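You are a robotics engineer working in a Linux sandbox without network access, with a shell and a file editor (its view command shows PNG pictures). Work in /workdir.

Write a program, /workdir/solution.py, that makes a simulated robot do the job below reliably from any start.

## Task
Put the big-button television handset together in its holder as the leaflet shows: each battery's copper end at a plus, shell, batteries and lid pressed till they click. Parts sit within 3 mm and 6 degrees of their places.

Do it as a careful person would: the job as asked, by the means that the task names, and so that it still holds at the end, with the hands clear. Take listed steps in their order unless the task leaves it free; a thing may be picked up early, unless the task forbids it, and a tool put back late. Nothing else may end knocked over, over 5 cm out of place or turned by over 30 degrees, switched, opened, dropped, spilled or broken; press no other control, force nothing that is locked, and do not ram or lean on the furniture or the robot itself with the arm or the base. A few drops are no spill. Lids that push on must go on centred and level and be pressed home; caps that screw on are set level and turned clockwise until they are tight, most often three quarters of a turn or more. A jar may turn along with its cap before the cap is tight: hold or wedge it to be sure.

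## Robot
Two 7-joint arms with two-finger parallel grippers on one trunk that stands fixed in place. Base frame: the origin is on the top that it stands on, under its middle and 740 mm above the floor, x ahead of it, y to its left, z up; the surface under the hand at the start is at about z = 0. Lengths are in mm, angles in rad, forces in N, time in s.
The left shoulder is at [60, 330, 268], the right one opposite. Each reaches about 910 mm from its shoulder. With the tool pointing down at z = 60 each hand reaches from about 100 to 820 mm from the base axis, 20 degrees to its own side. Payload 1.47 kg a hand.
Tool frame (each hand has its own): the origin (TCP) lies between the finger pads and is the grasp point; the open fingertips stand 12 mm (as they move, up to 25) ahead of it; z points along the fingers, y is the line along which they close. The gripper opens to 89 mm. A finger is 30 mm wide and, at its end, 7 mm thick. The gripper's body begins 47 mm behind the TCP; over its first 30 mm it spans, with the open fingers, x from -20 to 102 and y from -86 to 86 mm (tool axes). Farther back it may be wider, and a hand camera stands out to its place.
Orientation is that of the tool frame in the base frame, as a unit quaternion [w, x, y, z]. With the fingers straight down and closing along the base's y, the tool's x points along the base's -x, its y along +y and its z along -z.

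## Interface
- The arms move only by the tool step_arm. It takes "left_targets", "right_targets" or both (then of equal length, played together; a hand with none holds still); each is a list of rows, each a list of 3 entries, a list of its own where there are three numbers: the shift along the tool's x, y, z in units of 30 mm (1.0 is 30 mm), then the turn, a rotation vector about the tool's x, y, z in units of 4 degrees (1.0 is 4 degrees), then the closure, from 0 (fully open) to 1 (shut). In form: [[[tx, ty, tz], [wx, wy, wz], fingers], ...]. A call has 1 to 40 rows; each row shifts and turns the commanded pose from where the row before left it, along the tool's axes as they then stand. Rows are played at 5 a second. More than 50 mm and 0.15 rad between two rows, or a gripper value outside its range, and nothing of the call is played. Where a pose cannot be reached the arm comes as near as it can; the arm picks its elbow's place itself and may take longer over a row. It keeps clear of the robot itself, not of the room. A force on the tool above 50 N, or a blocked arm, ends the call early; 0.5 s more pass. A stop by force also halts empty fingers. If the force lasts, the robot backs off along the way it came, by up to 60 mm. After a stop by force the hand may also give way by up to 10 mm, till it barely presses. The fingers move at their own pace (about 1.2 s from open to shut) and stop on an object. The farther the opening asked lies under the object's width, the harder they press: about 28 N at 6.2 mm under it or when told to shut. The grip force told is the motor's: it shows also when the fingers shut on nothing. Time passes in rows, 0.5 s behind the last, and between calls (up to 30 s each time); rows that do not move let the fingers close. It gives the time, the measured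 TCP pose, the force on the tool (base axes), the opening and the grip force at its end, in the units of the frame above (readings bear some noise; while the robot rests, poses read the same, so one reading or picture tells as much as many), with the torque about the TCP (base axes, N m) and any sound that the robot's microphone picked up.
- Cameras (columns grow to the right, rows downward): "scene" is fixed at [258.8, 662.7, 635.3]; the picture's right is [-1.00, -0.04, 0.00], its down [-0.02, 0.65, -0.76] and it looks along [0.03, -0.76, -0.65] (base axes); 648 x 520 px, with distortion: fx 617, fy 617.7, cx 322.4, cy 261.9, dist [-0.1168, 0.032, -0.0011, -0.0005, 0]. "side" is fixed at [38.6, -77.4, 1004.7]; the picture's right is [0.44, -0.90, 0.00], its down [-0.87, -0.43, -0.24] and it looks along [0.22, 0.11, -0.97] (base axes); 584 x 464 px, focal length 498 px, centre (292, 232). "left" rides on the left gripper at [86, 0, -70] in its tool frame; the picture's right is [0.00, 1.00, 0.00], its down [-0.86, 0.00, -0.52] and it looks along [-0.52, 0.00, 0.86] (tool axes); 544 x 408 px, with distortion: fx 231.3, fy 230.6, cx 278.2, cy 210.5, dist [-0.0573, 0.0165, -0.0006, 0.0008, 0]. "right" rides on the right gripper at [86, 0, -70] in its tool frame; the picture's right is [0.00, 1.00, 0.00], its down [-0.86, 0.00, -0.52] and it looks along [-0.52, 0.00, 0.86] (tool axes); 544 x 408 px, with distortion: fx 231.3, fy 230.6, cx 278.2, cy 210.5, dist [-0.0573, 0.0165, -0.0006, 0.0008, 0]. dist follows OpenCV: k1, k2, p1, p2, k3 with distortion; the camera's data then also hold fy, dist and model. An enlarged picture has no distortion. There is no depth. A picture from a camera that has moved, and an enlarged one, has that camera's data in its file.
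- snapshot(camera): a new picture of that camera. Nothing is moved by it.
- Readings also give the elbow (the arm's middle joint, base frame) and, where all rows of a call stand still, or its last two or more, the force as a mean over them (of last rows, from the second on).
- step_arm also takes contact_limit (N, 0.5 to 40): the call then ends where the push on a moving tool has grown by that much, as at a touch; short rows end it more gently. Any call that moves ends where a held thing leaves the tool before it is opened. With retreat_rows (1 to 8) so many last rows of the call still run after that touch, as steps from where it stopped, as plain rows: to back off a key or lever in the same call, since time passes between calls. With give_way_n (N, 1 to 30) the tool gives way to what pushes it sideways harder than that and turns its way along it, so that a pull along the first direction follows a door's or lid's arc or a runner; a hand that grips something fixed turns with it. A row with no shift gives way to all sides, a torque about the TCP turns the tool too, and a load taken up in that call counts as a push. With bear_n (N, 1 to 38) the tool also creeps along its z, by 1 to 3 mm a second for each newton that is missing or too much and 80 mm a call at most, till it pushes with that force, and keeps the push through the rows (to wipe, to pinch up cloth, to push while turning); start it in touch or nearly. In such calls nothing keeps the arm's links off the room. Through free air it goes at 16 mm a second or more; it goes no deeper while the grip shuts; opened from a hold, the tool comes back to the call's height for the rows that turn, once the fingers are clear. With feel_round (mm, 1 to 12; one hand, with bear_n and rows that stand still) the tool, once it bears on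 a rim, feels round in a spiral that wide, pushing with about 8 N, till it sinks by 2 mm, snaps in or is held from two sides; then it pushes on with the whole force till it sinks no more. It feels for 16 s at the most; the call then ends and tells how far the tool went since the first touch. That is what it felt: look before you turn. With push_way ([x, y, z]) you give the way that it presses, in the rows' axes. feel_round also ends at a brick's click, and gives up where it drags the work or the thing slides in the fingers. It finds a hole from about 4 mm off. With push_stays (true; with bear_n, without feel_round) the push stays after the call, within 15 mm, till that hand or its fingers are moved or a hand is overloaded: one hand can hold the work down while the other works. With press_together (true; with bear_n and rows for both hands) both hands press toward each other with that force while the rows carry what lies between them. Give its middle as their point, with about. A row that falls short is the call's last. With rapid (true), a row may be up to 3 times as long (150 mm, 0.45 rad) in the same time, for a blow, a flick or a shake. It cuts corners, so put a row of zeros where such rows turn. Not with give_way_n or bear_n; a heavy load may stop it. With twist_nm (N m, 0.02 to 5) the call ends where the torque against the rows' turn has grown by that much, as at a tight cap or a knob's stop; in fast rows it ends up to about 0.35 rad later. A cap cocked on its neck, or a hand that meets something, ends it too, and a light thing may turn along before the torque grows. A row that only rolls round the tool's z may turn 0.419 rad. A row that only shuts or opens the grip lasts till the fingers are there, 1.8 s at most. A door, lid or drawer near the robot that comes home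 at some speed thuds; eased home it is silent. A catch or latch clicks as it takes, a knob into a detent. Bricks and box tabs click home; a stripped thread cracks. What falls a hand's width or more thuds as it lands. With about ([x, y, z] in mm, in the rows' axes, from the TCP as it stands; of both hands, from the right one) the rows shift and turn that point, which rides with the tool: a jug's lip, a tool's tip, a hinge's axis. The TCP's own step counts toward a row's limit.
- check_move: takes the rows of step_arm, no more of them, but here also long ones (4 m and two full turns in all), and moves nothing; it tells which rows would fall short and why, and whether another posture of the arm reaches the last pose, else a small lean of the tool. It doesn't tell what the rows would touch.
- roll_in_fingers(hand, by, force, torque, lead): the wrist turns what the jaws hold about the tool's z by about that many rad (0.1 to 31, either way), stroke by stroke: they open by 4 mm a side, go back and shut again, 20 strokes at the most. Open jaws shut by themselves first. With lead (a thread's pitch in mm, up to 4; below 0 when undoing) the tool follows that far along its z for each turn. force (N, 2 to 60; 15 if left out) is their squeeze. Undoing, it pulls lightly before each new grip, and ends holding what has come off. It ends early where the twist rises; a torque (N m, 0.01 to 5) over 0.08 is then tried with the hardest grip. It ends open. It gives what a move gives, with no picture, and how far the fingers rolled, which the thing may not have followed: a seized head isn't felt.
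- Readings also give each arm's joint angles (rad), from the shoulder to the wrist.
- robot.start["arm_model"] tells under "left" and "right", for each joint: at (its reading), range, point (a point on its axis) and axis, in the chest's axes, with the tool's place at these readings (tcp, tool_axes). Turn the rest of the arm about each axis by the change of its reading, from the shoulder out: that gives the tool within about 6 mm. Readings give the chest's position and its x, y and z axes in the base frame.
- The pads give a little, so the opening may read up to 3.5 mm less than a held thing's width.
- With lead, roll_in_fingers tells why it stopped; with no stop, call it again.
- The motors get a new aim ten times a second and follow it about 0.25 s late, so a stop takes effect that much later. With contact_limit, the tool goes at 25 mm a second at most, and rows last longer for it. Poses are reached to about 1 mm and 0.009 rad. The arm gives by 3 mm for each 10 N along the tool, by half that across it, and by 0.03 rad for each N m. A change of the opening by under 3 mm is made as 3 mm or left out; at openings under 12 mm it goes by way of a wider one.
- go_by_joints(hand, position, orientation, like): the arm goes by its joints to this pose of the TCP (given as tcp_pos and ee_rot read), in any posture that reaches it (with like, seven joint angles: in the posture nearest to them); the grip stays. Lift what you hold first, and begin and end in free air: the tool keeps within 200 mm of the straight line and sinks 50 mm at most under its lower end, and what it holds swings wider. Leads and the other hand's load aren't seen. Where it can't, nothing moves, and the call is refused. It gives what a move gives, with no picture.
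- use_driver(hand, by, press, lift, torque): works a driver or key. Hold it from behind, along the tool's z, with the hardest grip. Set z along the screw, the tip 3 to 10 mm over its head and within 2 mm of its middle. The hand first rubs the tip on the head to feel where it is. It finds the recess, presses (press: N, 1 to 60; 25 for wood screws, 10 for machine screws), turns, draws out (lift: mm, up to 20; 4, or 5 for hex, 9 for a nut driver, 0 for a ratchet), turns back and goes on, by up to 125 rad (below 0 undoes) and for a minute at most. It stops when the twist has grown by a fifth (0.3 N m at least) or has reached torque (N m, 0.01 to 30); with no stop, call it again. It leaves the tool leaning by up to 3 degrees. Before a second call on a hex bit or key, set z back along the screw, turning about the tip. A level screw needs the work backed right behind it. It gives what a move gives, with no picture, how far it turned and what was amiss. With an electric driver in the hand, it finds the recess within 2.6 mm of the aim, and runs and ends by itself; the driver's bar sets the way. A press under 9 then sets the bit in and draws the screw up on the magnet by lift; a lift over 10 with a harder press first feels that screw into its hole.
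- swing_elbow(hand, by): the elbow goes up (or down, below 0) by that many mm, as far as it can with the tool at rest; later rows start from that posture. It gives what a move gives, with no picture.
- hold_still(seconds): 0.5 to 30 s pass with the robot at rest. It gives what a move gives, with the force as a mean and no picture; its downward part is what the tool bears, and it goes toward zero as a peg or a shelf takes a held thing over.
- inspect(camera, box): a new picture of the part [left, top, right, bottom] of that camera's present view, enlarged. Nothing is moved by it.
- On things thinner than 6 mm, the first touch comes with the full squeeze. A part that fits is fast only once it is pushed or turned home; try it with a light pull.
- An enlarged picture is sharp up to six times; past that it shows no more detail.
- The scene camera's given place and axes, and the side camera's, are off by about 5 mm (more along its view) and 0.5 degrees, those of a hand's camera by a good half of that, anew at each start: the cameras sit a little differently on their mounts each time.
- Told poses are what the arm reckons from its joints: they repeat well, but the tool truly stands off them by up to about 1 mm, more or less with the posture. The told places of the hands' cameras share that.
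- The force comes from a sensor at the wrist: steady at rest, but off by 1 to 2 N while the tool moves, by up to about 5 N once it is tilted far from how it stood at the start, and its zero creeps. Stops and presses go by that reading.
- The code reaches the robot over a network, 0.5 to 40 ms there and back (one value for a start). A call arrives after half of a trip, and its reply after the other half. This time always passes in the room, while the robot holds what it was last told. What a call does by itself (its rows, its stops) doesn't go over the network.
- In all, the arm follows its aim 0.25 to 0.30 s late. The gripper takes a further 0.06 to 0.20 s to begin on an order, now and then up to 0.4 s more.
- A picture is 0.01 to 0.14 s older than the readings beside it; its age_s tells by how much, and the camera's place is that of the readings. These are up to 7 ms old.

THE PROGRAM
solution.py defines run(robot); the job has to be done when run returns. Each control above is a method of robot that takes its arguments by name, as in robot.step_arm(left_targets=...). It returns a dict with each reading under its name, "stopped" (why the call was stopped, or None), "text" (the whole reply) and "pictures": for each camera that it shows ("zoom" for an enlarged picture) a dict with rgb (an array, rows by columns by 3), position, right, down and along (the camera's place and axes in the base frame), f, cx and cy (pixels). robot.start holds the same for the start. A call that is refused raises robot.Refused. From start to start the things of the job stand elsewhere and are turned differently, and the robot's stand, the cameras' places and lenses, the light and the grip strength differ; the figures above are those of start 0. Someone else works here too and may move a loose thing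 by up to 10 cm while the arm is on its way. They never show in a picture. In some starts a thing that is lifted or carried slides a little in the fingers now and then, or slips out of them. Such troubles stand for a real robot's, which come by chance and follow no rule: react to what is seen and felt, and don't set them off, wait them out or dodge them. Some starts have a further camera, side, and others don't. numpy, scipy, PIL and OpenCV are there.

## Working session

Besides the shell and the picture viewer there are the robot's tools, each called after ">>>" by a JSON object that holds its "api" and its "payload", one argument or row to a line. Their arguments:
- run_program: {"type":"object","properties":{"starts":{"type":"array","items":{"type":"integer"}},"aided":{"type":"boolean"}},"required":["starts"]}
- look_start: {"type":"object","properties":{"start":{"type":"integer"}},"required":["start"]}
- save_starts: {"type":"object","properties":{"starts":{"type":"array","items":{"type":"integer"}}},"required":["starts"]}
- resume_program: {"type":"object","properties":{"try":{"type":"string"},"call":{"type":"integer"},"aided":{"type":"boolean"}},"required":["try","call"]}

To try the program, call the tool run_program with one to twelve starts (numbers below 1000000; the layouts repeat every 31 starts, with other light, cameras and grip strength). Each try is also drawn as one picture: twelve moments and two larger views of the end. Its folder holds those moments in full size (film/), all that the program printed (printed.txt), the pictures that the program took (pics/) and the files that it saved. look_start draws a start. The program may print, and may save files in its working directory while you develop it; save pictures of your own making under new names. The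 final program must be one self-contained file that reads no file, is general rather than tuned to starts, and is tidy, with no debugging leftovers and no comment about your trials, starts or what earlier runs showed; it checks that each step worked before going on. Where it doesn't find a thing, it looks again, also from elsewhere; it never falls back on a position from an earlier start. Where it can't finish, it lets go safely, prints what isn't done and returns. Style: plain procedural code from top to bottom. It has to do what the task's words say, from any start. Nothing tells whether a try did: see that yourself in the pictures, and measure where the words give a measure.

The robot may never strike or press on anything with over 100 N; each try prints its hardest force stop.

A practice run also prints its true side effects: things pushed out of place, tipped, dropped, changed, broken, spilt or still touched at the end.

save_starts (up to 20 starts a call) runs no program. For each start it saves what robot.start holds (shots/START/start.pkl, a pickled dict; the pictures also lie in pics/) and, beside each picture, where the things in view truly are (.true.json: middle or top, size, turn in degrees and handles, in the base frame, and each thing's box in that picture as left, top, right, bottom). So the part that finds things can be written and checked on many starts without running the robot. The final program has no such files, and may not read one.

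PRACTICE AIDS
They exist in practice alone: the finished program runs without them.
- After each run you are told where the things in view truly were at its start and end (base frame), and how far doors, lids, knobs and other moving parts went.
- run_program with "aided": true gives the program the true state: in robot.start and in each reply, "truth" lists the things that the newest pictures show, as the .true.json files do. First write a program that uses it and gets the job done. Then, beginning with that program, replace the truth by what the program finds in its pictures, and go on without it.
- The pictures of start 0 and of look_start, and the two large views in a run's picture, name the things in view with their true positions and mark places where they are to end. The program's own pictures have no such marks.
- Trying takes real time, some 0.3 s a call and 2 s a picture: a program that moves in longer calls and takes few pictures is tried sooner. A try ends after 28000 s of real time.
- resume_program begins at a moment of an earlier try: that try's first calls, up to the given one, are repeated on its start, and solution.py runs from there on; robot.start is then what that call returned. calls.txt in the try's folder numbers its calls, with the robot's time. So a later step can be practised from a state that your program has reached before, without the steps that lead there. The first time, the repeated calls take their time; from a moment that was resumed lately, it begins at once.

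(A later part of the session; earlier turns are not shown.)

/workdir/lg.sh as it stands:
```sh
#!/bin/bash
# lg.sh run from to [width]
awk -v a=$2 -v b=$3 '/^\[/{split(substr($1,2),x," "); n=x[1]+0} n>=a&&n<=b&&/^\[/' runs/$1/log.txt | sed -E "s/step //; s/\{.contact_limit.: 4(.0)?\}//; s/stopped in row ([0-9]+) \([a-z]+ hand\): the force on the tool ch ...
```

>>> {"api": "run_program", "payload": {
  "starts": [14,12,13,18,20,28]
}}

```text
start 14: the program ran to its end; ended at 561 s after 431 calls; force stops 0; side effects: none; picture: runs/026_start14/film.png
truly, at the start (base frame, mm): round button middle [339.0, 78.0, 8.0], turned -100.0 degrees; rocker button middle [73.0, -13.0, 8.0], turned 102.0 degrees; rocker button middle [378.0, 99.0, 8.0], turned 108.0 degrees; big round button middle [282.0, 107.0, 8.0], turned -55.0 degrees; square button middle [519.0, 143.0, 8.0], turned 141.0 degrees; square button middle [228.0, -56.0, 8.0], turned 175.0 degrees; square button middle [172.0, 63.0, 8.0], turned -81.0 degrees; square button middle [402.0, 40.0, 8.0], turned -172.0 degrees; circuit board middle [419.0, -149.0, 17.0], turned -90.0 degrees; handset back shell middle [69.0, -108.0, 10.0], turned 4.0 degrees; copper-ended battery middle [201.0, -258.0, 13.0], turned 61.0 degrees; copper-ended battery middle [176.0, -343.0, 5.0], turned -27.0 degrees; battery lid middle [332.0, -259.0, 18.0], turned -83.0 degrees; router middle [524.0, -388.0, 80.0], turned -90.0 degrees; handset leaflet middle [570.0, -110.0, 133.0], turned -94.0 degrees; video plug middle [358.0, -403.0, 6.0], turned -90.0 degrees
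truly, at the end (base frame, mm): round button middle [316.0, -162.0, 19.0], turned -90.0 degrees; rocker button middle [318.0, -129.0, 19.0], turned 90.0 degrees; rocker button middle [293.0, -129.0, 19.0], turned 90.0 degrees; big round button middle [305.0, -91.0, 19.0], turned -91.0 degrees; square button middle [318.0, -59.0, 19.0], turned 90.0 degrees; square button middle [293.0, -59.0, 19.0], turned -179.0 degrees; square button middle [318.0, -31.0, 19.0], turned -90.0 degrees; square button middle [293.0, -32.0, 19.0], turned -180.0 degrees; circuit board middle [306.0, -90.0, 32.0], turned -90.0 degrees; handset back shell middle [305.0, -89.0, 33.0], turned -90.0 degrees; copper-ended battery middle [298.0, -40.0, 37.0], turned -90.0 degrees; copper-ended battery middle [312.0, -40.0, 37.0], turned 90.0 degrees; battery lid middle [305.0, -40.0, 43.0], turned -90.0 degrees; network plug middle [360.0, -573.0, 7.0], turned -90.0 degrees; video lead middle [244.0, -455.0, 3.0]; video plug middle [358.0, -507.0, 6.0], turned -90.0 degrees
81 down first rocker; 142 down orange; 234 loca circuit board; 292 gras first battery; 313 down first battery; 322 sits first battery; 328 down first battery; 336 go held thing l; 340 down first battery; 342 show first battery; 359 down first battery; 391 down second battery; The handset is put together.

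start 12: the program ran to its end; ended at 465 s after 314 calls; force stops 0; side effects: none; picture: runs/026_start12/film.png
truly, at the start (base frame, mm): round button middle [300.0, 325.0, 8.0], turned 81.0 degrees; rocker button middle [412.0, 204.0, 8.0], turned -167.0 degrees; rocker button middle [195.0, 433.0, 8.0], turned -100.0 degrees; big round button middle [384.0, 302.0, 8.0], turned 17.0 degrees; square button middle [211.0, 367.0, 8.0], turned -85.0 degrees; square button middle [501.0, 387.0, 8.0], turned -108.0 degrees; square button middle [258.0, 269.0, 8.0], turned -164.0 degrees; square button middle [420.0, 359.0, 8.0], turned 19.0 degrees; circuit board middle [315.0, 540.0, 17.0], turned 48.0 degrees; handset back shell middle [619.0, 450.0, 10.0], turned -177.0 degrees; copper-ended battery middle [624.0, 673.0, 5.0], turned -165.0 degrees; copper-ended battery middle [513.0, 657.0, 13.0], turned 63.0 degrees; battery lid middle [456.0, 687.0, 18.0], turned 63.0 degrees; handset leaflet middle [210.0, 670.0, 133.0], turned 45.0 degrees; ribbed rest middle [315.0, 540.0, 6.0], turned 48.0 degrees; handset front shell middle [414.0, 492.0, 24.0], turned 45.0 degrees
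truly, at the end (base frame, mm): round button middle [458.0, 551.0, 19.0], turned 138.0 degrees; rocker button middle [433.0, 529.0, 19.0], turned -135.0 degrees; rocker button middle [451.0, 511.0, 19.0], turned -135.0 degrees; big round button middle [415.0, 493.0, 19.0], turned 45.0 degrees; square button middle [384.0, 480.0, 19.0], turned -45.0 degrees; square button middle [402.0, 462.0, 19.0], turned -135.0 degrees; square button middle [364.0, 460.0, 19.0], turned -135.0 degrees; square button middle [382.0, 443.0, 19.0], turned 45.0 degrees; circuit board middle [414.0, 492.0, 32.0], turned 45.0 degrees; handset back shell middle [414.0, 492.0, 33.0], turned 45.0 degrees; copper-ended battery middle [384.0, 453.0, 37.0], turned 45.0 degrees; copper-ended battery middle [374.0, 463.0, 37.0], turned -135.0 degrees; battery lid middle [379.0, 458.0, 43.0], turned 44.0 degrees
75 gras second rocker; 96 down second rocker; 134 down orange; 171 down yellow; The handset is put together.

start 13: the program ran to its end; ended at 412 s after 334 calls; force stops 0; side effects: none; picture: runs/026_start13/film.png
truly, at the start (base frame, mm): round button middle [358.0, -30.0, 8.0], turned 176.0 degrees; rocker button middle [240.0, 79.0, 8.0], turned 117.0 degrees; rocker button middle [385.0, 157.0, 8.0], turned -17.0 degrees; big round button middle [187.0, 8.0, 8.0], turned 60.0 degrees; square button middle [390.0, 80.0, 8.0], turned -127.0 degrees; square button middle [186.0, 91.0, 8.0], turned -156.0 degrees; square button middle [382.0, 43.0, 8.0], turned -69.0 degrees; square button middle [280.0, 102.0, 8.0], turned -113.0 degrees; circuit board middle [410.0, -90.0, 17.0], turned -90.0 degrees; handset back shell middle [97.0, -148.0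, 10.0], turned -27.0 degrees; copper-ended battery middle [246.0, -346.0, 13.0], turned -14.0 degrees; copper-ended battery middle [235.0, -228.0, 5.0], turned 39.0 degrees; battery lid middle [352.0, -297.0, 18.0], turned -82.0 degrees; router middle [524.0, -388.0, 80.0], turned -90.0 degrees; disc player middle [524.0, -512.0, 43.0], turned -90.0 degrees; handset leaflet middle [552.0, -42.0, 133.0], turned -89.0 degrees
truly, at the end (base frame, mm): round button middle [317.0, -164.0, 19.0], turned -176.0 degrees; rocker button middle [318.0, -131.0, 19.0], turned 90.0 degrees; rocker button middle [293.0, -131.0, 19.0], turned -90.0 degrees; big round button middle [306.0, -93.0, 19.0], turned 1.0 degrees; square button middle [318.0, -61.0, 19.0], turned -90.0 degrees; square button middle [293.0, -61.0, 19.0], turned -180.0 degrees; square button middle [318.0, -33.0, 19.0], turned -90.0 degrees; square button middle [293.0, -33.0, 19.0], turned -90.0 degrees; circuit board middle [306.0, -90.0, 32.0], turned -90.0 degrees; handset back shell middle [306.0, -90.0, 33.0], turned -90.0 degrees; copper-ended battery middle [312.0, -41.0, 37.0], turned 91.0 degrees; copper-ended battery middle [298.0, -42.0, 37.0], turned -89.0 degrees; battery lid middle [305.0, -42.0, 44.0], turned -89.0 degrees; network plug middle [360.0, -573.0, 7.0], turned -90.0 degrees; video lead middle [243.0, -455.0, 3.0]; video plug middle [357.0, -507.0, 6.0], turned -90.0 degrees
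72 down round; The handset is put together.

start 18: the program ran to its end; ended at 350 s after 285 calls; force stops 0; side effects: none; picture: runs/026_start18/film.png
truly, at the start (base frame, mm): round button middle [458.0, 24.0, 8.0], turned 145.0 degrees; rocker button middle [290.0, 85.0, 8.0], turned -89.0 degrees; rocker button middle [378.0, 91.0, 8.0], turned -83.0 degrees; big round button middle [287.0, 13.0, 8.0], turned -101.0 degrees; square button middle [435.0, 76.0, 8.0], turned 51.0 degrees; square button middle [155.0, -41.0, 8.0], turned 2.0 degrees; square button middle [324.0, 100.0, 8.0], turned 63.0 degrees; square button middle [391.0, 9.0, 8.0], turned -107.0 degrees; circuit board middle [452.0, -142.0, 17.0], turned -97.0 degrees; handset back shell middle [157.0, -139.0, 10.0], turned 14.0 degrees; copper-ended battery middle [235.0, -300.0, 13.0], turned 103.0 degrees; copper-ended battery middle [273.0, -418.0, 5.0], turned 104.0 degrees; battery lid middle [330.0, -321.0, 18.0], turned -90.0 degrees; router middle [574.0, -438.0, 80.0], turned -90.0 degrees; video plug middle [407.0, -453.0, 6.0], turned -90.0 degrees; battery rest middle [280.0, -321.0, 9.0], turned -90.0 degrees
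truly, at the end (base frame, mm): round button middle [366.0, -213.0, 19.0], turned 90.0 degrees; rocker button middle [367.0, -180.0, 19.0], turned -90.0 degrees; rocker button middle [342.0, -180.0, 19.0], turned -90.0 degrees; big round button middle [355.0, -141.0, 19.0], turned -91.0 degrees; square button middle [367.0, -110.0, 19.0], turned 1.0 degrees; square button middle [342.0, -110.0, 19.0], turned 0.0 degrees; square button middle [367.0, -82.0, 19.0], turned 0.0 degrees; square button middle [342.0, -81.0, 19.0], turned -90.0 degrees; circuit board middle [355.0, -139.0, 32.0], turned -90.0 degrees; handset back shell middle [357.0, -136.0, 35.0], turned -90.0 degrees; copper-ended battery middle [235.0, -300.0, 13.0], turned 103.0 degrees; copper-ended battery middle [273.0, -418.0, 5.0], turned 104.0 degrees; battery lid middle [330.0, -321.0, 18.0], turned -90.0 degrees; video lead middle [293.0, -505.0, 3.0]; network plug middle [410.0, -623.0, 7.0], turned -90.0 degrees; video plug middle [407.0, -557.0, 6.0], turned -90.0 degrees
62 gras round; 82 down round; Stopped: the back shell was not found. Not fitted: back shell, first battery, second battery, battery lid

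start 20: the program ran to its end; ended at 365 s after 285 calls; force stops 0; side effects: none; picture: runs/026_start20/film.png
truly, at the start (base frame, mm): round button middle [432.0, 130.0, 8.0], turned 17.0 degrees; rocker button middle [245.0, 164.0, 8.0], turned 102.0 degrees; rocker button middle [498.0, 138.0, 8.0], turned -121.0 degrees; big round button middle [282.0, 77.0, 8.0], turned -107.0 degrees; square button middle [419.0, 216.0, 8.0], turned -130.0 degrees; square button middle [279.0, -87.0, 8.0], turned -62.0 degrees; square button middle [329.0, 119.0, 8.0], turned -115.0 degrees; square button middle [388.0, 119.0, 8.0], turned -54.0 degrees; circuit board middle [453.0, -4.0, 17.0], turned -83.0 degrees; handset back shell middle [136.0, 49.0, 10.0], turned 64.0 degrees; copper-ended battery middle [284.0, -177.0, 5.0], turned -137.0 degrees; copper-ended battery middle [348.0, -275.0, 13.0], turned -88.0 degrees; battery lid middle [413.0, -272.0, 18.0], turned -88.0 degrees; handset front shell middle [355.0, -40.0, 24.0], turned -90.0 degrees; battery rest middle [363.0, -274.0, 9.0], turned -88.0 degrees; handset leaflet middle [630.0, -38.0, 133.0], turned -90.0 degrees
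truly, at the end (base frame, mm): round button middle [366.0, -113.0, 19.0], turned 1.0 degrees; rocker button middle [367.0, -80.0, 19.0], turned 90.0 degrees; rocker button middle [342.0, -80.0, 19.0], turned -90.0 degrees; big round button middle [355.0, -42.0, 19.0], turned -90.0 degrees; square button middle [367.0, -10.0, 19.0], turned 179.0 degrees; square button middle [342.0, -10.0, 19.0], turned -88.0 degrees; square button middle [367.0, 18.0, 19.0], turned -90.0 degrees; square button middle [342.0, 18.0, 19.0], turned -90.0 degrees; circuit board middle [354.0, -40.0, 32.0], turned -90.0 degrees; handset back shell middle [355.0, -40.0, 33.0], turned -90.0 degrees; copper-ended battery middle [347.0, 9.0, 37.0], turned -90.0 degrees; copper-ended battery middle [362.0, 9.0, 37.0], turned 90.0 degrees; battery lid middle [355.0, 9.0, 43.0], turned -90.0 degrees; network plug middle [410.0, -523.0, 7.0], turned -90.0 degrees; video lead middle [294.0, -405.0, 3.0]
The handset is put together.

start 28: the program ran to its end; ended at 405 s after 309 calls; force stops 0; side effects: none; picture: runs/026_start28/film.png
truly, at the start (base frame, mm): round button middle [410.0, 189.0, 8.0], turned -91.0 degrees; rocker button middle [237.0, 173.0, 8.0], turned 32.0 degrees; rocker button middle [450.0, 93.0, 8.0], turned 32.0 degrees; big round button middle [280.0, 98.0, 8.0], turned -116.0 degrees; square button middle [457.0, 155.0, 8.0], turned 117.0 degrees; square button middle [130.0, 109.0, 8.0], turned 18.0 degrees; square button middle [424.0, 224.0, 8.0], turned -91.0 degrees; square button middle [385.0, 128.0, 8.0], turned -42.0 degrees; circuit board middle [445.0, -65.0, 17.0], turned -90.0 degrees; handset back shell middle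 [159.0, -18.0, 10.0], turned 56.0 degrees; copper-ended battery middle [256.0, -213.0, 13.0], turned -93.0 degrees; copper-ended battery middle [414.0, -292.0, 5.0], turned -140.0 degrees; battery lid middle [365.0, -218.0, 18.0], turned -93.0 degrees; handset front shell middle [355.0, -40.0, 24.0], turned -90.0 degrees; battery rest middle [315.0, -216.0, 9.0], turned -93.0 degrees; handset leaflet middle [613.0, -44.0, 133.0], turned -93.0 degrees
truly, at the end (base frame, mm): round button middle [366.0, -112.0, 19.0], turned -90.0 degrees; rocker button middle [368.0, -79.0, 19.0], turned 90.0 degrees; rocker button middle [343.0, -79.0, 19.0], turned 90.0 degrees; big round button middle [355.0, -41.0, 19.0], turned -90.0 degrees; square button middle [368.0, -9.0, 19.0], turned 90.0 degrees; square button middle [343.0, -9.0, 19.0], turned 0.0 degrees; square button middle [367.0, 18.0, 19.0], turned -90.0 degrees; square button middle [342.0, 19.0, 19.0], turned -90.0 degrees; circuit board middle [355.0, -39.0, 32.0], turned -90.0 degrees; handset back shell middle [355.0, -39.0, 33.0], turned -90.0 degrees; copper-ended battery middle [348.0, 10.0, 37.0], turned -91.0 degrees; copper-ended battery middle [362.0, 10.0, 37.0], turned 90.0 degrees; battery lid middle [355.0, 10.0, 43.0], turned -90.0 degrees; network plug middle [410.0, -523.0, 7.0], turned -90.0 degrees; video lead middle [293.0, -405.0, 3.0]
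264 sits second battery; 270 down second battery; The handset is put together.
```

```bash
cd /workdir; L=$(grep -n "plan circuit" runs/026_start18/log.txt | head -1 | sed -E 's/.*\[([0-9]+) .*/\1/'); ./lg.sh 026_start18 $L 285 175 | grep -v "set_opening\|slide/lift" | head -64
```

```text
[202 236s] ==== plan circuit board right 0 (0, 0, 0) (1.65,96.59,11.92 y-7.27 t-0.0,0.0)
[203 240s] r go/hover 15 (-1.39,-0.35,91.59 y0.17 t-0.0,-0.2) F [ 0.3 -0.1 0.3] o 59.5 J0.4,-0.2,0.2 
[205 240s] fit#74 measure_base shell 0.91 (-0.67,0.53,1.63 y0.10 t0.0,-0.0) d (-0.95,-0.01,0.47 y-0.01 t0.0,-0.0)
[206 242s] r go/hover 5 (0.14,96.86,75.19 y-7.37 t-0.1,-0.1) F [0.4 0. 0. ] o 35.5 J0.4,0.1,0.1 
[208 242s] fit#75 locate BOARD 0.81 (2.30,96.47,12.02 y-7.18 t-0.0,-0.0) d (0.66,-0.04,0.10 y0.09 t-0.0,-0.0)
[209 245s] r creep/grasp 13 (0.24,96.66,39.99 y-7.37 t-0.1,-0.1) F [0.2 0.3 0.2] o 29.5 J0.4,0.2,0.1 
[211 249s] r go/put_in 9 (-1.90,0.35,68.19 y0.17 t0.1,-0.2) F [ 0.2 0.1 -0.1] o 16.0 J0.4,-0.1,0.2 
[213 249s] fit#76 sits_well BOARD 0.48 (1.13,0.38,40.24 y0.17 t0.2,-0.3) d (1.05,0.15,0.03 y-0.00 t0.3,-0.0)
[214 251s] r creep/lower_in 7 (-2.80,0.54,61.29 y0.17 t-0.1,0.1) F [0.3 0.1 0.2] o 16.0 J0.4,-0.1,0.2 TOUCH 5
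[215 255s] r bear/lower_in 5 (-1.19,-0.55,54.99 y0.66 t-0.1,0.2) F [ 0.3 0. -0.2] o 16.0 J0.4,-0.0,0.2 {'bear_n': 6, 'feel_round': 3} stopped in row 5 (right hand): it sank an
[218 258s] r go/hover 2 (-3.10,0.84,91.89 y0.17 t-0.1,0.2) F [0.4 0.1 0. ] o 40.0 J0.4,-0.1,0.2 
[220 258s] fit#77 shows_seated BOARD 0.93 (-1.14,-0.15,28.85 y0.51 t0.0,0.0) d (-0.47,-0.68,0.21 y0.41 t0.0,0.0)
[221 258s] ==== plan back shell right 0 (0, 0, 0) (-0.21,-198.88,-0.09 y104.36 t0.1,-0.0)
[222 259s] r go/hover 2 (-0.90,0.05,88.49 y0.17 t0.2,-0.2) F [ 0.4 0.1 -0.1] o 60.0 J0.4,-0.1,0.2 
[224 259s] fit#78 measure_base shell 0.54 (-0.77,0.14,1.61 y0.11 t-0.0,-0.0) d (-0.10,-0.39,-0.02 y0.01 t-0.0,0.0)
[225 263s] r go/hover 16 (-0.04,-198.85,63.49 y104.23 t-0.1,-0.2) F [0.2 0.2 0.1] o 76.0 J1.1,-0.6,0.1 
[227 263s] fit#79 locate BACK 0.62 (0.54,-197.51,0.03 y104.20 t0.0,-0.0) d (1.14,-1.06,0.12 y-0.16 t-0.1,-0.0)
[228 267s] r creep/grasp 13 (0.86,-197.64,28.89 y104.23 t0.3,0.2) F [0. 0.3 0.3] o 70.0 J1.1,-0.4,0.1 
[230 273s] r go/put_in 19 (-1.70,0.15,71.29 y-0.07 t-0.0,0.0) F [ 0.3 -0.1 -0.4] o 56.0 J0.4,-0.1,0.2 
[232 273s] fit#80 sits_well BACK 0.50 (-1.34,0.94,42.44 y-0.14 t-0.0,-0.1) d (-0.02,0.79,0.01 y-0.07 t-0.0,-0.1)
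[233 276s] r creep/lower_in 10 (-1.60,0.55,55.09 y0.17 t0.6,-0.1) F [0.1 0.1 0.3] o 56.0 J0.4,-0.0,0.2 TOUCH 10
[236 279s] r go/hover 2 (-0.50,0.55,88.49 y0.17 t-0.2,0.0) F [0.2 0.2 0. ] o 80.5 J0.4,-0.1,0.2 
[238 279s] fit#81 shows_seated BACK 0.61 (-1.26,-0.16,24.69 y0.54 t-0.1,0.1) d (-0.50,-0.30,0.08 y0.43 t-0.1,0.1)
[240 282s] r go/press_home 2 (-0.89,-0.75,81.19 y0.66 t-0.0,0.0) F [0.2 0.1 0.2] o 0.0 J0.4,-0.1,0.2 
[241 285s] r creep/press_home 9 (-1.70,0.35,69.19 y0.66 t-0.0,0.2) F [0.3 0.1 0.9] o 0.0 J0.4,-0.1,0.2 TOUCH 9
[242 287s] r bear/press_home 8 (-2.40,1.44,68.89 y0.66 t0.2,0.3) F [-0.4 -1.3 10.5] o 0.0 J0.4,-0.1,0.2 {'bear_n': 12} 
[243 289s] r bear/press_home 8 (-2.50,1.54,68.69 y0.66 t-0.0,0.3) F [-5.6 -4.4 23.2] o 0.0 J0.4,-0.1,0.2 {'bear_n': 22} 
[244 291s] r bear/press_home 8 (-2.61,1.84,68.59 y0.66 t-0.0,0.3) F [-8.6 -6.6 30.9] o 0.0 J0.4,-0.1,0.2 {'bear_n': 30} 
[245 293s] r bear/press_home 8 (-2.71,1.94,68.59 y0.66 t-0.0,0.2) F [-10.6 -8. 36.1] o 0.0 J0.4,-0.1,0.2 {'bear_n': 38} 
[248 298s] r go/look_down 16 (-0.44,59.55,221.09 y-90.02 t-14.7,-0.1) F [-0.2 -0.1 0.1] o 88.8 J0.2,-0.0,0.2 
[250 298s] fit#82 identify* BACK 0.90 (-3.47,-0.02,24.42 y0.19 t0.0,-4.5) d (-0.96,-12.51,24.43 y179.41 t0.0,-4.5)
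[251 298s] fit#83 identify* BACK 0.86 (-3.41,-0.04,24.37 y0.17 t-0.0,-4.5) d (-2.15,0.14,9.38 y-0.38 t-0.0,-4.5)
[253 309s] r go/look_down 13 (-60.30,0.50,221.09 y0.15 t-15.0,-0.1) F [ 0.1 -0.3 0.1] o 88.8 J0.4,-0.1,0.4 
[255 309s] fit#84 identify* BACK 0.93 (-4.19,0.28,26.34 y0.27 t-0.6,-5.0) d (-2.92,0.46,11.35 y-0.27 t-0.6,-5.0)
[257 317s] r go/look_down 13 (-0.17,-38.05,241.09 y-90.23 t-15.1,0.1) F [0.1 0.1 0.2] o 88.8 J0.2,-0.3,0.3 
[259 317s] fit#85 identify* BACK 0.93 (-3.01,1.47,25.72 y0.27 t0.1,-3.8) d (-0.38,-4.62,25.73 y-179.84 t0.1,-3.8)
[261 322s] r go/look_down 4 (0.36,76.46,254.59 y-90.12 t0.1,-0.1) F [0.3 0.1 0.4] o 88.8 J0.2,-0.2,0.3 
[263 322s] fit#86 identify* BACK 0.85 (-3.65,-0.54,22.98 y0.10 t-0.1,-4.6) d (-0.84,-9.83,22.99 y-179.68 t-0.1,-4.6)
[265 327s] r go/look_down 5 (-189.85,60.75,241.79 y-89.91 t-14.9,-0.1) F [-0.6 0. 0.1] o 88.8 J0.4,0.3,0.4 
[268 329s] r go/look_down 9 (190.49,21.07,241.29 y-89.91 t-14.9,-0.1) F [0.2 0.3 0.3] o 88.8 J-0.0,-0.3,0.0 
[270 329s] fit#87 identify* BACK 0.92 (-2.89,1.15,25.02 y0.33 t0.4,-4.6) d (-20.21,-10.34,25.03 y-178.87 t0.4,-4.6)
[272 335s] r go/look_down 9 (-169.78,-89.04,241.79 y-89.89 t-14.9,0.0) F [ 0.1 -0.1 0.1] o 88.8 J0.3,-0.1,0.6 
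[275 337s] r go/look_down 9 (-9.65,-178.70,241.19 y-29.95 t-15.0,-0.2) F [-0.1 -0.1 0.2] o 88.8 J0.5,-0.7,0.4 
[278 338s] swin r straighten/go/look_down 0 (-10.35,-179.21,241.19 y-30.05 t-15.0,-0.2) F [-0.1 0.1 0.3] o 88.8 J0.6,-0.7,0.3 {'hand': 'right', 'by': 300} 
[279 342s] r go/look_down 13 (-200.26,79.79,249.09 y-89.89 t14.9,-0.0) F [0.3 0.2 0.3] o 88.8 J0.4,0.1,0.5 
[282 344s] r go/look_down 6 (-0.09,15.96,254.19 y-90.12 t-0.0,-0.1) F [ 0. -0.1 0. ] o 88.8 J0.3,-0.4,0.3 
[284 344s] fit#88 identify* BACK 0.84 (-3.37,0.36,24.35 y0.25 t0.0,-4.6) d (-0.33,-7.32,24.36 y-179.26 t0.0,-4.6)
[285 350s] r go/park 14 (548.76,-195.65,300.19 y-14.78 t0.2,-0.1) F [0.2 0.3 0.2] o 88.8 J0.3,-1.1,-1.0 
```

```bash
cd /workdir; ls; wc -l src/*; cat src/a_head.py src/b_motion.py src/bb_models.py
```

```text
cal0.npy
cal1.py
cal2.py
calL.npy
calR.npy
clean.py
drop.py
drop_b.py
drop_o.py
ds.py
e1.py
ed.py
exp1.py
fit0.py
fv.py
ins.py
lg.sh
lib.py
lib0.py
m2.py
mk.sh
mont.py
mounts.pkl
old_collect.py
pics
rect.py
rs.py
runs
shots
solution.py
src
src_011
src_016
src_021
start0
t1.py
t10.py
t11.py
t12.py
t13.py
t14.py
t15.py
t16.py
t17.py
t18.py
t19.py
t2.py
t20.py
t3.py
t4.py
t5.py
t6.py
t7.py
t8.py
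t9.py
truth.py
v
   25 src/a_head.py
  248 src/b_motion.py
  103 src/bb_models.py
   66 src/c_camera.py
  130 src/d_fit.py
  134 src/e_find.py
  184 src/f_look.py
  264 src/g_work.py
   99 src/h_main.py
   87 src/x_debug.py
 1340 total
import re
from contextlib import suppress
from copy import copy
from itertools import product
from types import SimpleNamespace

import cv2
import numpy as np
from numpy.linalg import inv, norm
from scipy.optimize import least_squares
from scipy.spatial.transform import Rotation

SIDE = {"left": 1, "right": -1}
OTHER = {"left": "right", "right": "left"}
SHOULDER = {"left": np.array([60.0, 330.0]), "right": np.array([60.0, -330.0])}
CAMERA = np.array([86.0, 0.0, -70.0])
CROSSING = 78
HAND_CORNERS = np.array([(x, side * y, z) for side in (-1, 1) for x, y, z in (
    (110, 20, -55), (110, 20, -95), (20, 65, -47), (-20, 65, -47), (-64, 18, -78), (-45, 45, -200), (45, 45, -200))])
job = SimpleNamespace()


class Unfinished(Exception):
    """The job cannot go on."""


# ---------------------------------------------------------------- poses

def pose(position=(0, 0, 0), yaw=0.0, pitch=0.0):
    """A 4 x 4 pose; the angles are in degrees."""
    out = np.eye(4)
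    out[:3, :3] = Rotation.from_euler("ZY", [yaw, pitch], degrees=True).as_matrix()
    out[:3, 3] = position
    return out


def twist(shift=(0, 0, 0), turn=(0, 0, 0)):
    """A 4 x 4 pose from a shift and a rotation vector."""
    out = pose(shift)
    out[:3, :3] = Rotation.from_rotvec(turn).as_matrix()
    return out


def turn_of(frame):
    return Rotation.from_matrix(frame[:3, :3]).as_rotvec()


def yaw_of(frame):
    """The heading of a frame, from its y axis, which pitching leaves alone."""
    return np.degrees(np.arctan2(-frame[0, 1], frame[1, 1]))


def apply(frame, points):
    return np.asarray(points, float) @ frame[:3, :3].T + frame[:3, 3]


def raised(frame, by):
    return pose((0, 0, by)) @ frame


def backed(frame, by):
    """A hand pose drawn back along the fingers."""
    return frame @ pose((0, 0, -by))


def wrap(degrees, period=360):
    return (degrees + period / 2) % period - period / 2


def hand_pose(position, yaw, lean=0.0):
    """Fingers down, the camera looking towards yaw; a lean of 31 has it look straight down."""
    return pose(position, yaw, 180 + lean)


# ---------------------------------------------------------------- moving

def call(name, **arguments):
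    reply = getattr(job.robot, name)(**arguments)
    job.now.update(reply)
    job.clicks += any(sound in str(reply.get("heard")) for sound in ("snap", "click"))
    return reply


def tool(hand):
    w, x, y, z = job.now[hand + "_ee_rot"]
    return twist(job.now[hand + "_tcp_pos"], Rotation.from_quat([x, y, z, w]).as_rotvec())


def rows_through(hand, frames):
    rows = []
    for here, there in zip([job.aim[hand], *frames], frames):
        step = inv(here) @ there
        rows.append([(step[:3, 3] / 30).tolist(), (np.degrees(turn_of(step)) / 4).tolist(), job.closure[hand]])
    return rows


def winding(hand, frame):
    """How far the wrist is wound from the end of its range, in degrees."""
    out = frame[:2, 3] - SHOULDER[hand]
    return (SIDE[hand] * (yaw_of(frame) - np.degrees(np.arctan2(out[1], out[0]))) + 25) % 360 - 25


def line(start, goal, step, about=0.0):
    """The poses after start on the straight line to goal; it turns the way round that is nearer to about."""
    turn = about + wrap(yaw_of(goal) - yaw_of(start) - about)
    lean = turn_of(inv(pose(yaw=turn) @ start) @ goal)
    shift = goal[:3, 3] - start[:3, 3]
    count = int(max(norm(shift) / step, (abs(np.radians(turn)) + norm(lean)) / 0.14)) + 1
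    frames = []
    for part in np.arange(1, count + 1) / count:
        frames.append(pose(yaw=part * turn) @ start @ twist(turn=part * lean))
        frames[-1][:3, 3] = start[:3, 3] + part * shift
    return frames


def path(hand, goals):
    """The poses from where the hand is by way of the goals, turning as the wrist's range allows."""
    frames = [job.aim[hand]]
    wound = np.degrees(job.now[hand + "_joint angles"][6]) + 160
    for goal in goals:
        step = 24 if job.closure[hand] == 1 else 48
        frames += line(frames[-1], goal, step, SIDE[hand] * (winding(hand, goal) - wound))
        wound = winding(hand, goal)
    return frames[1:]


def play(hand, frames, **options):
    """Plays the poses and keeps track of the arm's aim, which the tool follows only to a millimetre."""
    rows = rows_through(hand, frames)
    for first in range(0, len(rows), 40):
        reply = call("step_arm", **{hand + "_targets": rows[first:first + 40]}, **options)
        if reply["stopped"]:
            break
    error = inv(frames[-1]) @ tool(hand)
    trust = 1 if reply["stopped"] or norm(error[:3, 3]) > 1.6 else 0.35
    job.aim[hand] = frames[-1] @ twist(trust * error[:3, 3], trust * turn_of(error))
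    return reply


def intrusion(frame):
    """How deep a hand at that pose is in the room that the table, leaflet, router and wall may take up."""
    if job.bench is None:
        return 0
    x, y, z = apply(inv(job.bench) @ frame, HAND_CORNERS).T
    leaflet = np.min([y - 140 - 0.68 * z, x - job.leaflet_end + 10, 260 - x], 0)
    router = np.min([y - 125, x - 245, 180 - z], 0)
    return max(leaflet.max(), router.max(), y.max() - 310, 30 - z.min(), 0)


def strain(hand, frame):
    """How unwelcome a hand pose is: 0 is easy, and above 100 it is hardly to be had."""
    wrist, corners = apply(frame, (0, 0, -245)), apply(frame, HAND_CORNERS)
    reach = norm(wrist[:2] - SHOULDER[hand])
    stretch = np.hypot(reach - 76, wrist[2] - 268) + 76
    cramped = max(260 + 0.35 * max(frame[2, 3] - 30, 0) - reach, 0)
    if job.bench is not None and apply(inv(job.bench), (*SHOULDER[hand], 0))[1] > 45:
        cramped *= 3  # the elbow of a folded arm swings out, and this shoulder stands near the wall
    depths = [intrusion(frame), 200 - reach, 185 - norm(wrist[:2] - SHOULDER[OTHER[hand]]),
              *[62 - norm(corners[:, :2] - column, axis=1).min() for column in ((20, 0), *SHOULDER.values())]]
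    return cramped + max(stretch - 620, 0) + 0.3 * max(abs(winding(hand, frame) - 140) - 110, 0) + 4 * max(depths)


def effort(hand, frame):
    """The strain of a pose, plus a little for the turn that leads there."""
    return strain(hand, frame) + 0.05 * abs(winding(hand, frame) - winding(hand, tool(hand)))


def twisted(hand):
    """Whether the arm's first and third joints have turned far against each other."""
    return abs(job.now[hand + "_joint angles"][2]) > 1.5


def change_posture(hand, goal, like):
    """Lifts the hand into free air, then takes it by the joints to the goal, in the posture nearest to like."""
    lift(hand, max(170 - tool(hand)[2, 3], 0))
    x, y, z, w = Rotation.from_matrix(goal[:3, :3]).as_quat().tolist()
    with suppress(job.robot.Refused):
        call("go_by_joints", hand=hand, position=[*goal[:2, 3].tolist(), max(float(goal[2, 3]), 170)],
             orientation=[w, x, y, z], like=like)
        job.aim[hand] = tool(hand)


def straighten(hand):
    """Brings the elbow over the line from the shoulder to the wrist, away from the wall and the joints' limits."""
    if twisted(hand):
        joints = job.now[hand + "_joint angles"]
        change_posture(hand, tool(hand), [joints[0] + joints[2], 0, 0, joints[3], 0, joints[5], joints[6]])
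    out = apply(tool(hand), (0, 0, -245))[:2] - SHOULDER[hand]
    if abs(np.linalg.det([out / norm(out), job.now[hand + "_elbow"][:2] - SHOULDER[hand]])) > 45:
        call("swing_elbow", hand=hand, by=300)


def route(hand, goal, height):
    """The way of least strain to the goal, crossing with the TCP at that height or more."""
    here = job.aim[hand]
    start, end = raised(here, max(height - here[2, 3], 0)), raised(goal, max(height - goal[2, 3], 0))
    spots = [start[:3, 3], end[:3, 3]]
    if job.bench is not None:
        spots.append(apply(job.bench, (0, -40, max(start[2, 3], end[2, 3]))))
    paths = []
    for turning in [[], *[[pose(spot - frame[:3, 3]) @ frame for frame in (start, end)] for spot in spots]]:
        goals = [start, *turning, end, goal]
        paths.append(path(hand, [b for a, b in zip([here] + goals, goals) if not np.allclose(a, b)]) + [goal])
    return min(paths, key=lambda frames: max(strain(hand, frame) for frame in frames) + 0.3 * len(frames))


def in_reach(hand, goal, height, *further):
    """Whether the arm can take its route to the goal and go on to further poses, clear of the robot's body."""
    frames = route(hand, goal, height)
    frames = frames[::len(frames) // 12 + 1]
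    reply = job.robot.check_move(**{hand + "_targets": rows_through(hand, [*frames, goal, *further])})
    last_short = re.search(r"(\d+) \(row", reply["text"])
    return last_short is None or int(last_short[1]) <= len(frames)


def go(hand, goal, height=0.0):
    """Takes the hand to the goal, feeling its way where it passes close to things; tells whether it got there."""
    if intrusion(goal) > 45:
        return False
    for _ in range(2):
        straighten(hand)
        job.way = route(hand, goal, height)
        care = {"contact_limit": 10} if max(map(intrusion, job.way)) > 8 else {}
        if play(hand, job.way, **care)["stopped"]:
            return False
        if not twisted(hand):
            break
    return norm(tool(hand)[:3, 3] - goal[:3, 3]) < 4


def slide(hand, goal):
    """A short, straight move."""
    play(hand, line(job.aim[hand], goal, 12) + [goal])


def lift(hand, by):
    slide(hand, raised(job.aim[hand], by))


def creep(hand, goal, by_way_of=None):
    """Moves gently towards the goal, up to the first touch; gives how far above it the hand ends."""
    frames = [job.aim[hand]] + ([] if by_way_of is None else line(job.aim[hand], by_way_of, 5))
    play(hand, frames[1:] + line(frames[-1], goal, 2) + [goal], contact_limit=4)
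    return tool(hand)[2, 3] - goal[2, 3]


def bear(hand, force, rows, **options):
    """Pushes along the fingers with that force; gives the reply."""
    return play(hand, [job.aim[hand]] * rows, bear_n=force, **options)


def set_opening(hand, opening):
    job.closure[hand] = float(np.clip(1 - opening / 89, 0, 1))
    play(hand, [job.aim[hand]])


def viewpoint(point, distance, yaw, lean=0.0, sight=(-0.3, 0, 0.954)):
    """The hand pose that shows the point along that line of sight, given in the tool's axes."""
    frame = hand_pose((0, 0, 0), yaw, lean)
    frame[:3, 3] = point - apply(frame, CAMERA + distance * np.array(sight) / norm(sight))
    return frame


def park(hand):
    """Takes a hand up and out of the other's way."""
    spots = [hand_pose((*(SHOULDER[hand] + 370 * pose(yaw=way)[:2, 0]), 300), way + 30 * SIDE[hand])
             for way in range(-75, 76, 15)]
    work = apply(job.bench, (0, -40, 0))[:2]
    spot = min(spots, key=lambda frame: strain(hand, frame) - min(norm(frame[:2, 3] - work), 600))
    if norm(tool(hand)[:3, 3] - spot[:3, 3]) > 20:
        go(hand, spot, 200)
    if norm(tool(hand)[:3, 3] - spot[:3, 3]) > 100:
        change_posture(hand, spot, job.robot.start[hand + "_joint angles"])

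# ---------------------------------------------------------------- what the things look like
# A model is a list of convex prisms. A prism's tint is the change of colour on crossing its edge inwards.

DARK, LIGHT = (-0.58, -0.58, -0.58), (0.58, 0.58, 0.58)
WOOD, GREY, TEAL, GREEN = (1, 0, -1), (-1, 0, 1), (-1, 0.6, 0.4), (-1, 1, 0)


def prism(corners, top, height=0.0, tint=(0, 0, 0), axes=np.eye(4)):
    return SimpleNamespace(corners=np.array(corners, float), top=top, bottom=top - height, tint=tint, axes=axes)


def oblong(length, width, x=0.0, y=0.0, radius=0.0):
    corners = []
    for quarter, (i, j) in enumerate([(1, 1), (-1, 1), (-1, -1), (1, -1)]):
        for angle in np.pi / 2 * (quarter + np.linspace(0, 1, 6 if radius else 1)):
            corners.append((x + i * (length / 2 - radius) + radius * np.cos(angle),
                            y + j * (width / 2 - radius) + radius * np.sin(angle)))
    return corners


def disc(diameter, x=0.0, y=0.0):
    return [(x + diameter / 2 * np.cos(a), y + diameter / 2 * np.sin(a)) for a in np.arange(28) * np.pi / 14]


def button(cap, flange, stem):
    return [prism(cap, 6, 4.9), prism(flange, 7.25, 1.25), prism(stem, 15.05, 7.8), prism(disc(5.35), 15.5, tint=DARK)]


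SQUARE = button(oblong(12, 12), oblong(16, 16), oblong(8, 8))
ROCKER = button(oblong(26, 11), oblong(30, 15), oblong(14, 8))
ROUND = button(disc(14), disc(18), oblong(8, 8))
BIG = button(disc(24), disc(28), oblong(12, 12))
BOARD = [prism(oblong(184, 48), 1.6, tint=GREEN), prism(oblong(20, 16, -2), 10.6, 9),
         prism(disc(5, 86, -13), 1.6), prism(disc(5, -86), 1.6),
         *[prism(disc(3.3, 75.4, 5.9 * k), 1.6, tint=LIGHT) for k in range(-3, 4)]]
BACK = [prism(oblong(196, 56, radius=7), 20, 20), prism(oblong(50, 30, 40), 20, tint=LIGHT),
        prism(oblong(47, 39, -49.5), 20)]
BATTERY = [prism(disc(10.1), 11.5, 33.2, TEAL, pose(pitch=90)), prism(disc(10.1), 21.7, 10.2, WOOD, pose(pitch=90))]
LID = [prism(oblong(54.7, 44.7), 3, 2.6)]
HOLES = [prism(outline, 16.7, tint=WOOD) for outline in (
    disc(15, 73, 11), oblong(27, 12, 40, 12.5), oblong(27, 12, 40, -12.5), disc(25, 2),
    *[oblong(13, 13, x, y) for x in (-58, -30) for y in (-12.5, 12.5)])]
RIM = [prism(oblong(190, 3, 0, y), 23, 6) for y in (-26.5, 26.5)] + [
    prism(oblong(3, 50, x), 23, 6) for x in (-96.5, 96.5)]
POSTS = [prism(disc(size, x, y), top, height) for x, y in ((86, -13), (-86, 0))
         for size, top, height in ((8, 27, 10), (4, 32, 5))]
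PEGS = [prism(oblong(5, 4, x, y), 0, 5) for x in (-13, 13) for y in (-8, 8)]
MAST = [prism(disc(92), 50, 50), prism(oblong(190, 56, -22), 200, 150)]
BENCH = [prism(oblong(3000, 3000), 0, 50), prism(oblong(222, 82), 17, 17),
         *[prism(oblong(222, 16, 0, y), 23, 6) for y in (-33, 33)],
         *[prism(oblong(16, 82, x), 23, 6) for x in (-103, 103)]]


def thing(name, model, colour, patch, seat=(0, 0, 0), **more):
    """A part of the handset.

    colour, patch: the hue and saturation (None is grey) and the size that it shows from above
    base, seat: the part that it goes into, and where
    button: whether it is one of the buttons, which may tumble and are too small to hide their base
    foot, rest: its height on the bare table, and where it is laid out
    handle, tips, shallow: where along it and how high on it the fingertips go, and how much higher they may stay
    widths, play: what the fingers close on, by the hand's turn against it, and how much wider they come down
    faces, tipping: which ways round the hand may stand, and how far it tips the part as it sets it down
    entry, release: how far above its seat it begins to go in, and is let go
    leeway: how much higher than that it may be let go
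    press: the height of its top, if it has to be pressed till it clicks
    spots: where to look at it closely
    place, held: its frame on the bench and in the hand, while these are known
    trail: the frames near which it may have fallen, and may lie anyhow
    way, failed, barred: the way of taking it that is planned, those that did not work and those out of reach"""
    plain = dict(base=None, button=False, symmetry=360, foot=0.0, rest=0.0, handle=0, shallow=2.2, play=14,
                 faces=(0, 180), tipping=0, entry=6, release=-0.5, leeway=3, press=None, spots=[(0, 0)], place=None,
                 held=None, trail=[], way=None, failed=[], barred=[], seated=False)
    return SimpleNamespace(name=name, model=model, colour=colour, patch=np.array(patch), seat=pose(seat),
                           **{**plain, **more})


def handset_parts(shell):
    """The parts in the leaflet's order."""
    key = dict(base=shell, button=True, tips=9.5, shallow=3.3, release=3.2, leeway=1.5)
    stem = dict(key, symmetry=90, widths={0: 8, 90: 8})
    rocker = dict(key, symmetry=180, widths={0: 8, 90: 14})
    back = thing("back shell", BACK, None, (196, 56), (0, 0, 23), base=shell, widths={0: 56}, tips=7, entry=13,
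                 press=20, spots=[(-55, 0), (50, 0)])
    cell = dict(base=back, foot=5.25, rest=5.25, widths={0: 10.5, 90: 44}, play=7, tips=-3, shallow=1.6, entry=11,
                release=9.5, leeway=1.5, press=5.25)
    return [
        thing("round button", ROUND, (1, 0.7), (18, 18), (73, 11, 11), **stem),
        thing("first rocker", ROCKER, None, (30, 15), (40, 12.5, 11), **rocker),
        thing("second rocker", ROCKER, None, (30, 15), (40, -12.5, 11), **rocker),
        thing("big button", BIG, (265, 0.55), (28, 28), (2, 0, 11), **dict(stem, widths={0: 12, 90: 12})),
        thing("orange button", SQUARE, (23, 0.83), (16, 16), (-30, 12.5, 11), **stem),
        thing("green button", SQUARE, (127, 0.45), (16, 16), (-30, -12.5, 11), **stem),
        thing("yellow button", SQUARE, (47, 0.88), (16, 16), (-58, 12.5, 11), **stem),
        thing("blue button", SQUARE, (222, 0.65), (16, 16), (-58, -12.5, 11), **stem),
        thing("circuit board", BOARD, (140, 0.42), (184, 48), (0, 0, 27), base=shell, rest=12, handle=-2,
              widths={0: 16, 90: 20}, tips=3.2, spots=[(-60, 0), (60, 0)]),
        back,
        thing("first battery", BATTERY, (178, 0.42), (33, 10), (-49.5, -7.2, 14.25), **cell),
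        thing("second battery", BATTERY, (178, 0.42), (33, 10), (-49.5, 7.2, 14.25), **cell),
        thing("battery lid", LID, None, (55, 45), (-49.5, 0, 20), base=back, symmetry=180, foot=3.7, rest=17.8,
              widths={0: 45, 90: 55}, tips=-1, shallow=1.6, release=0, leeway=2.6, press=3.4)]
```

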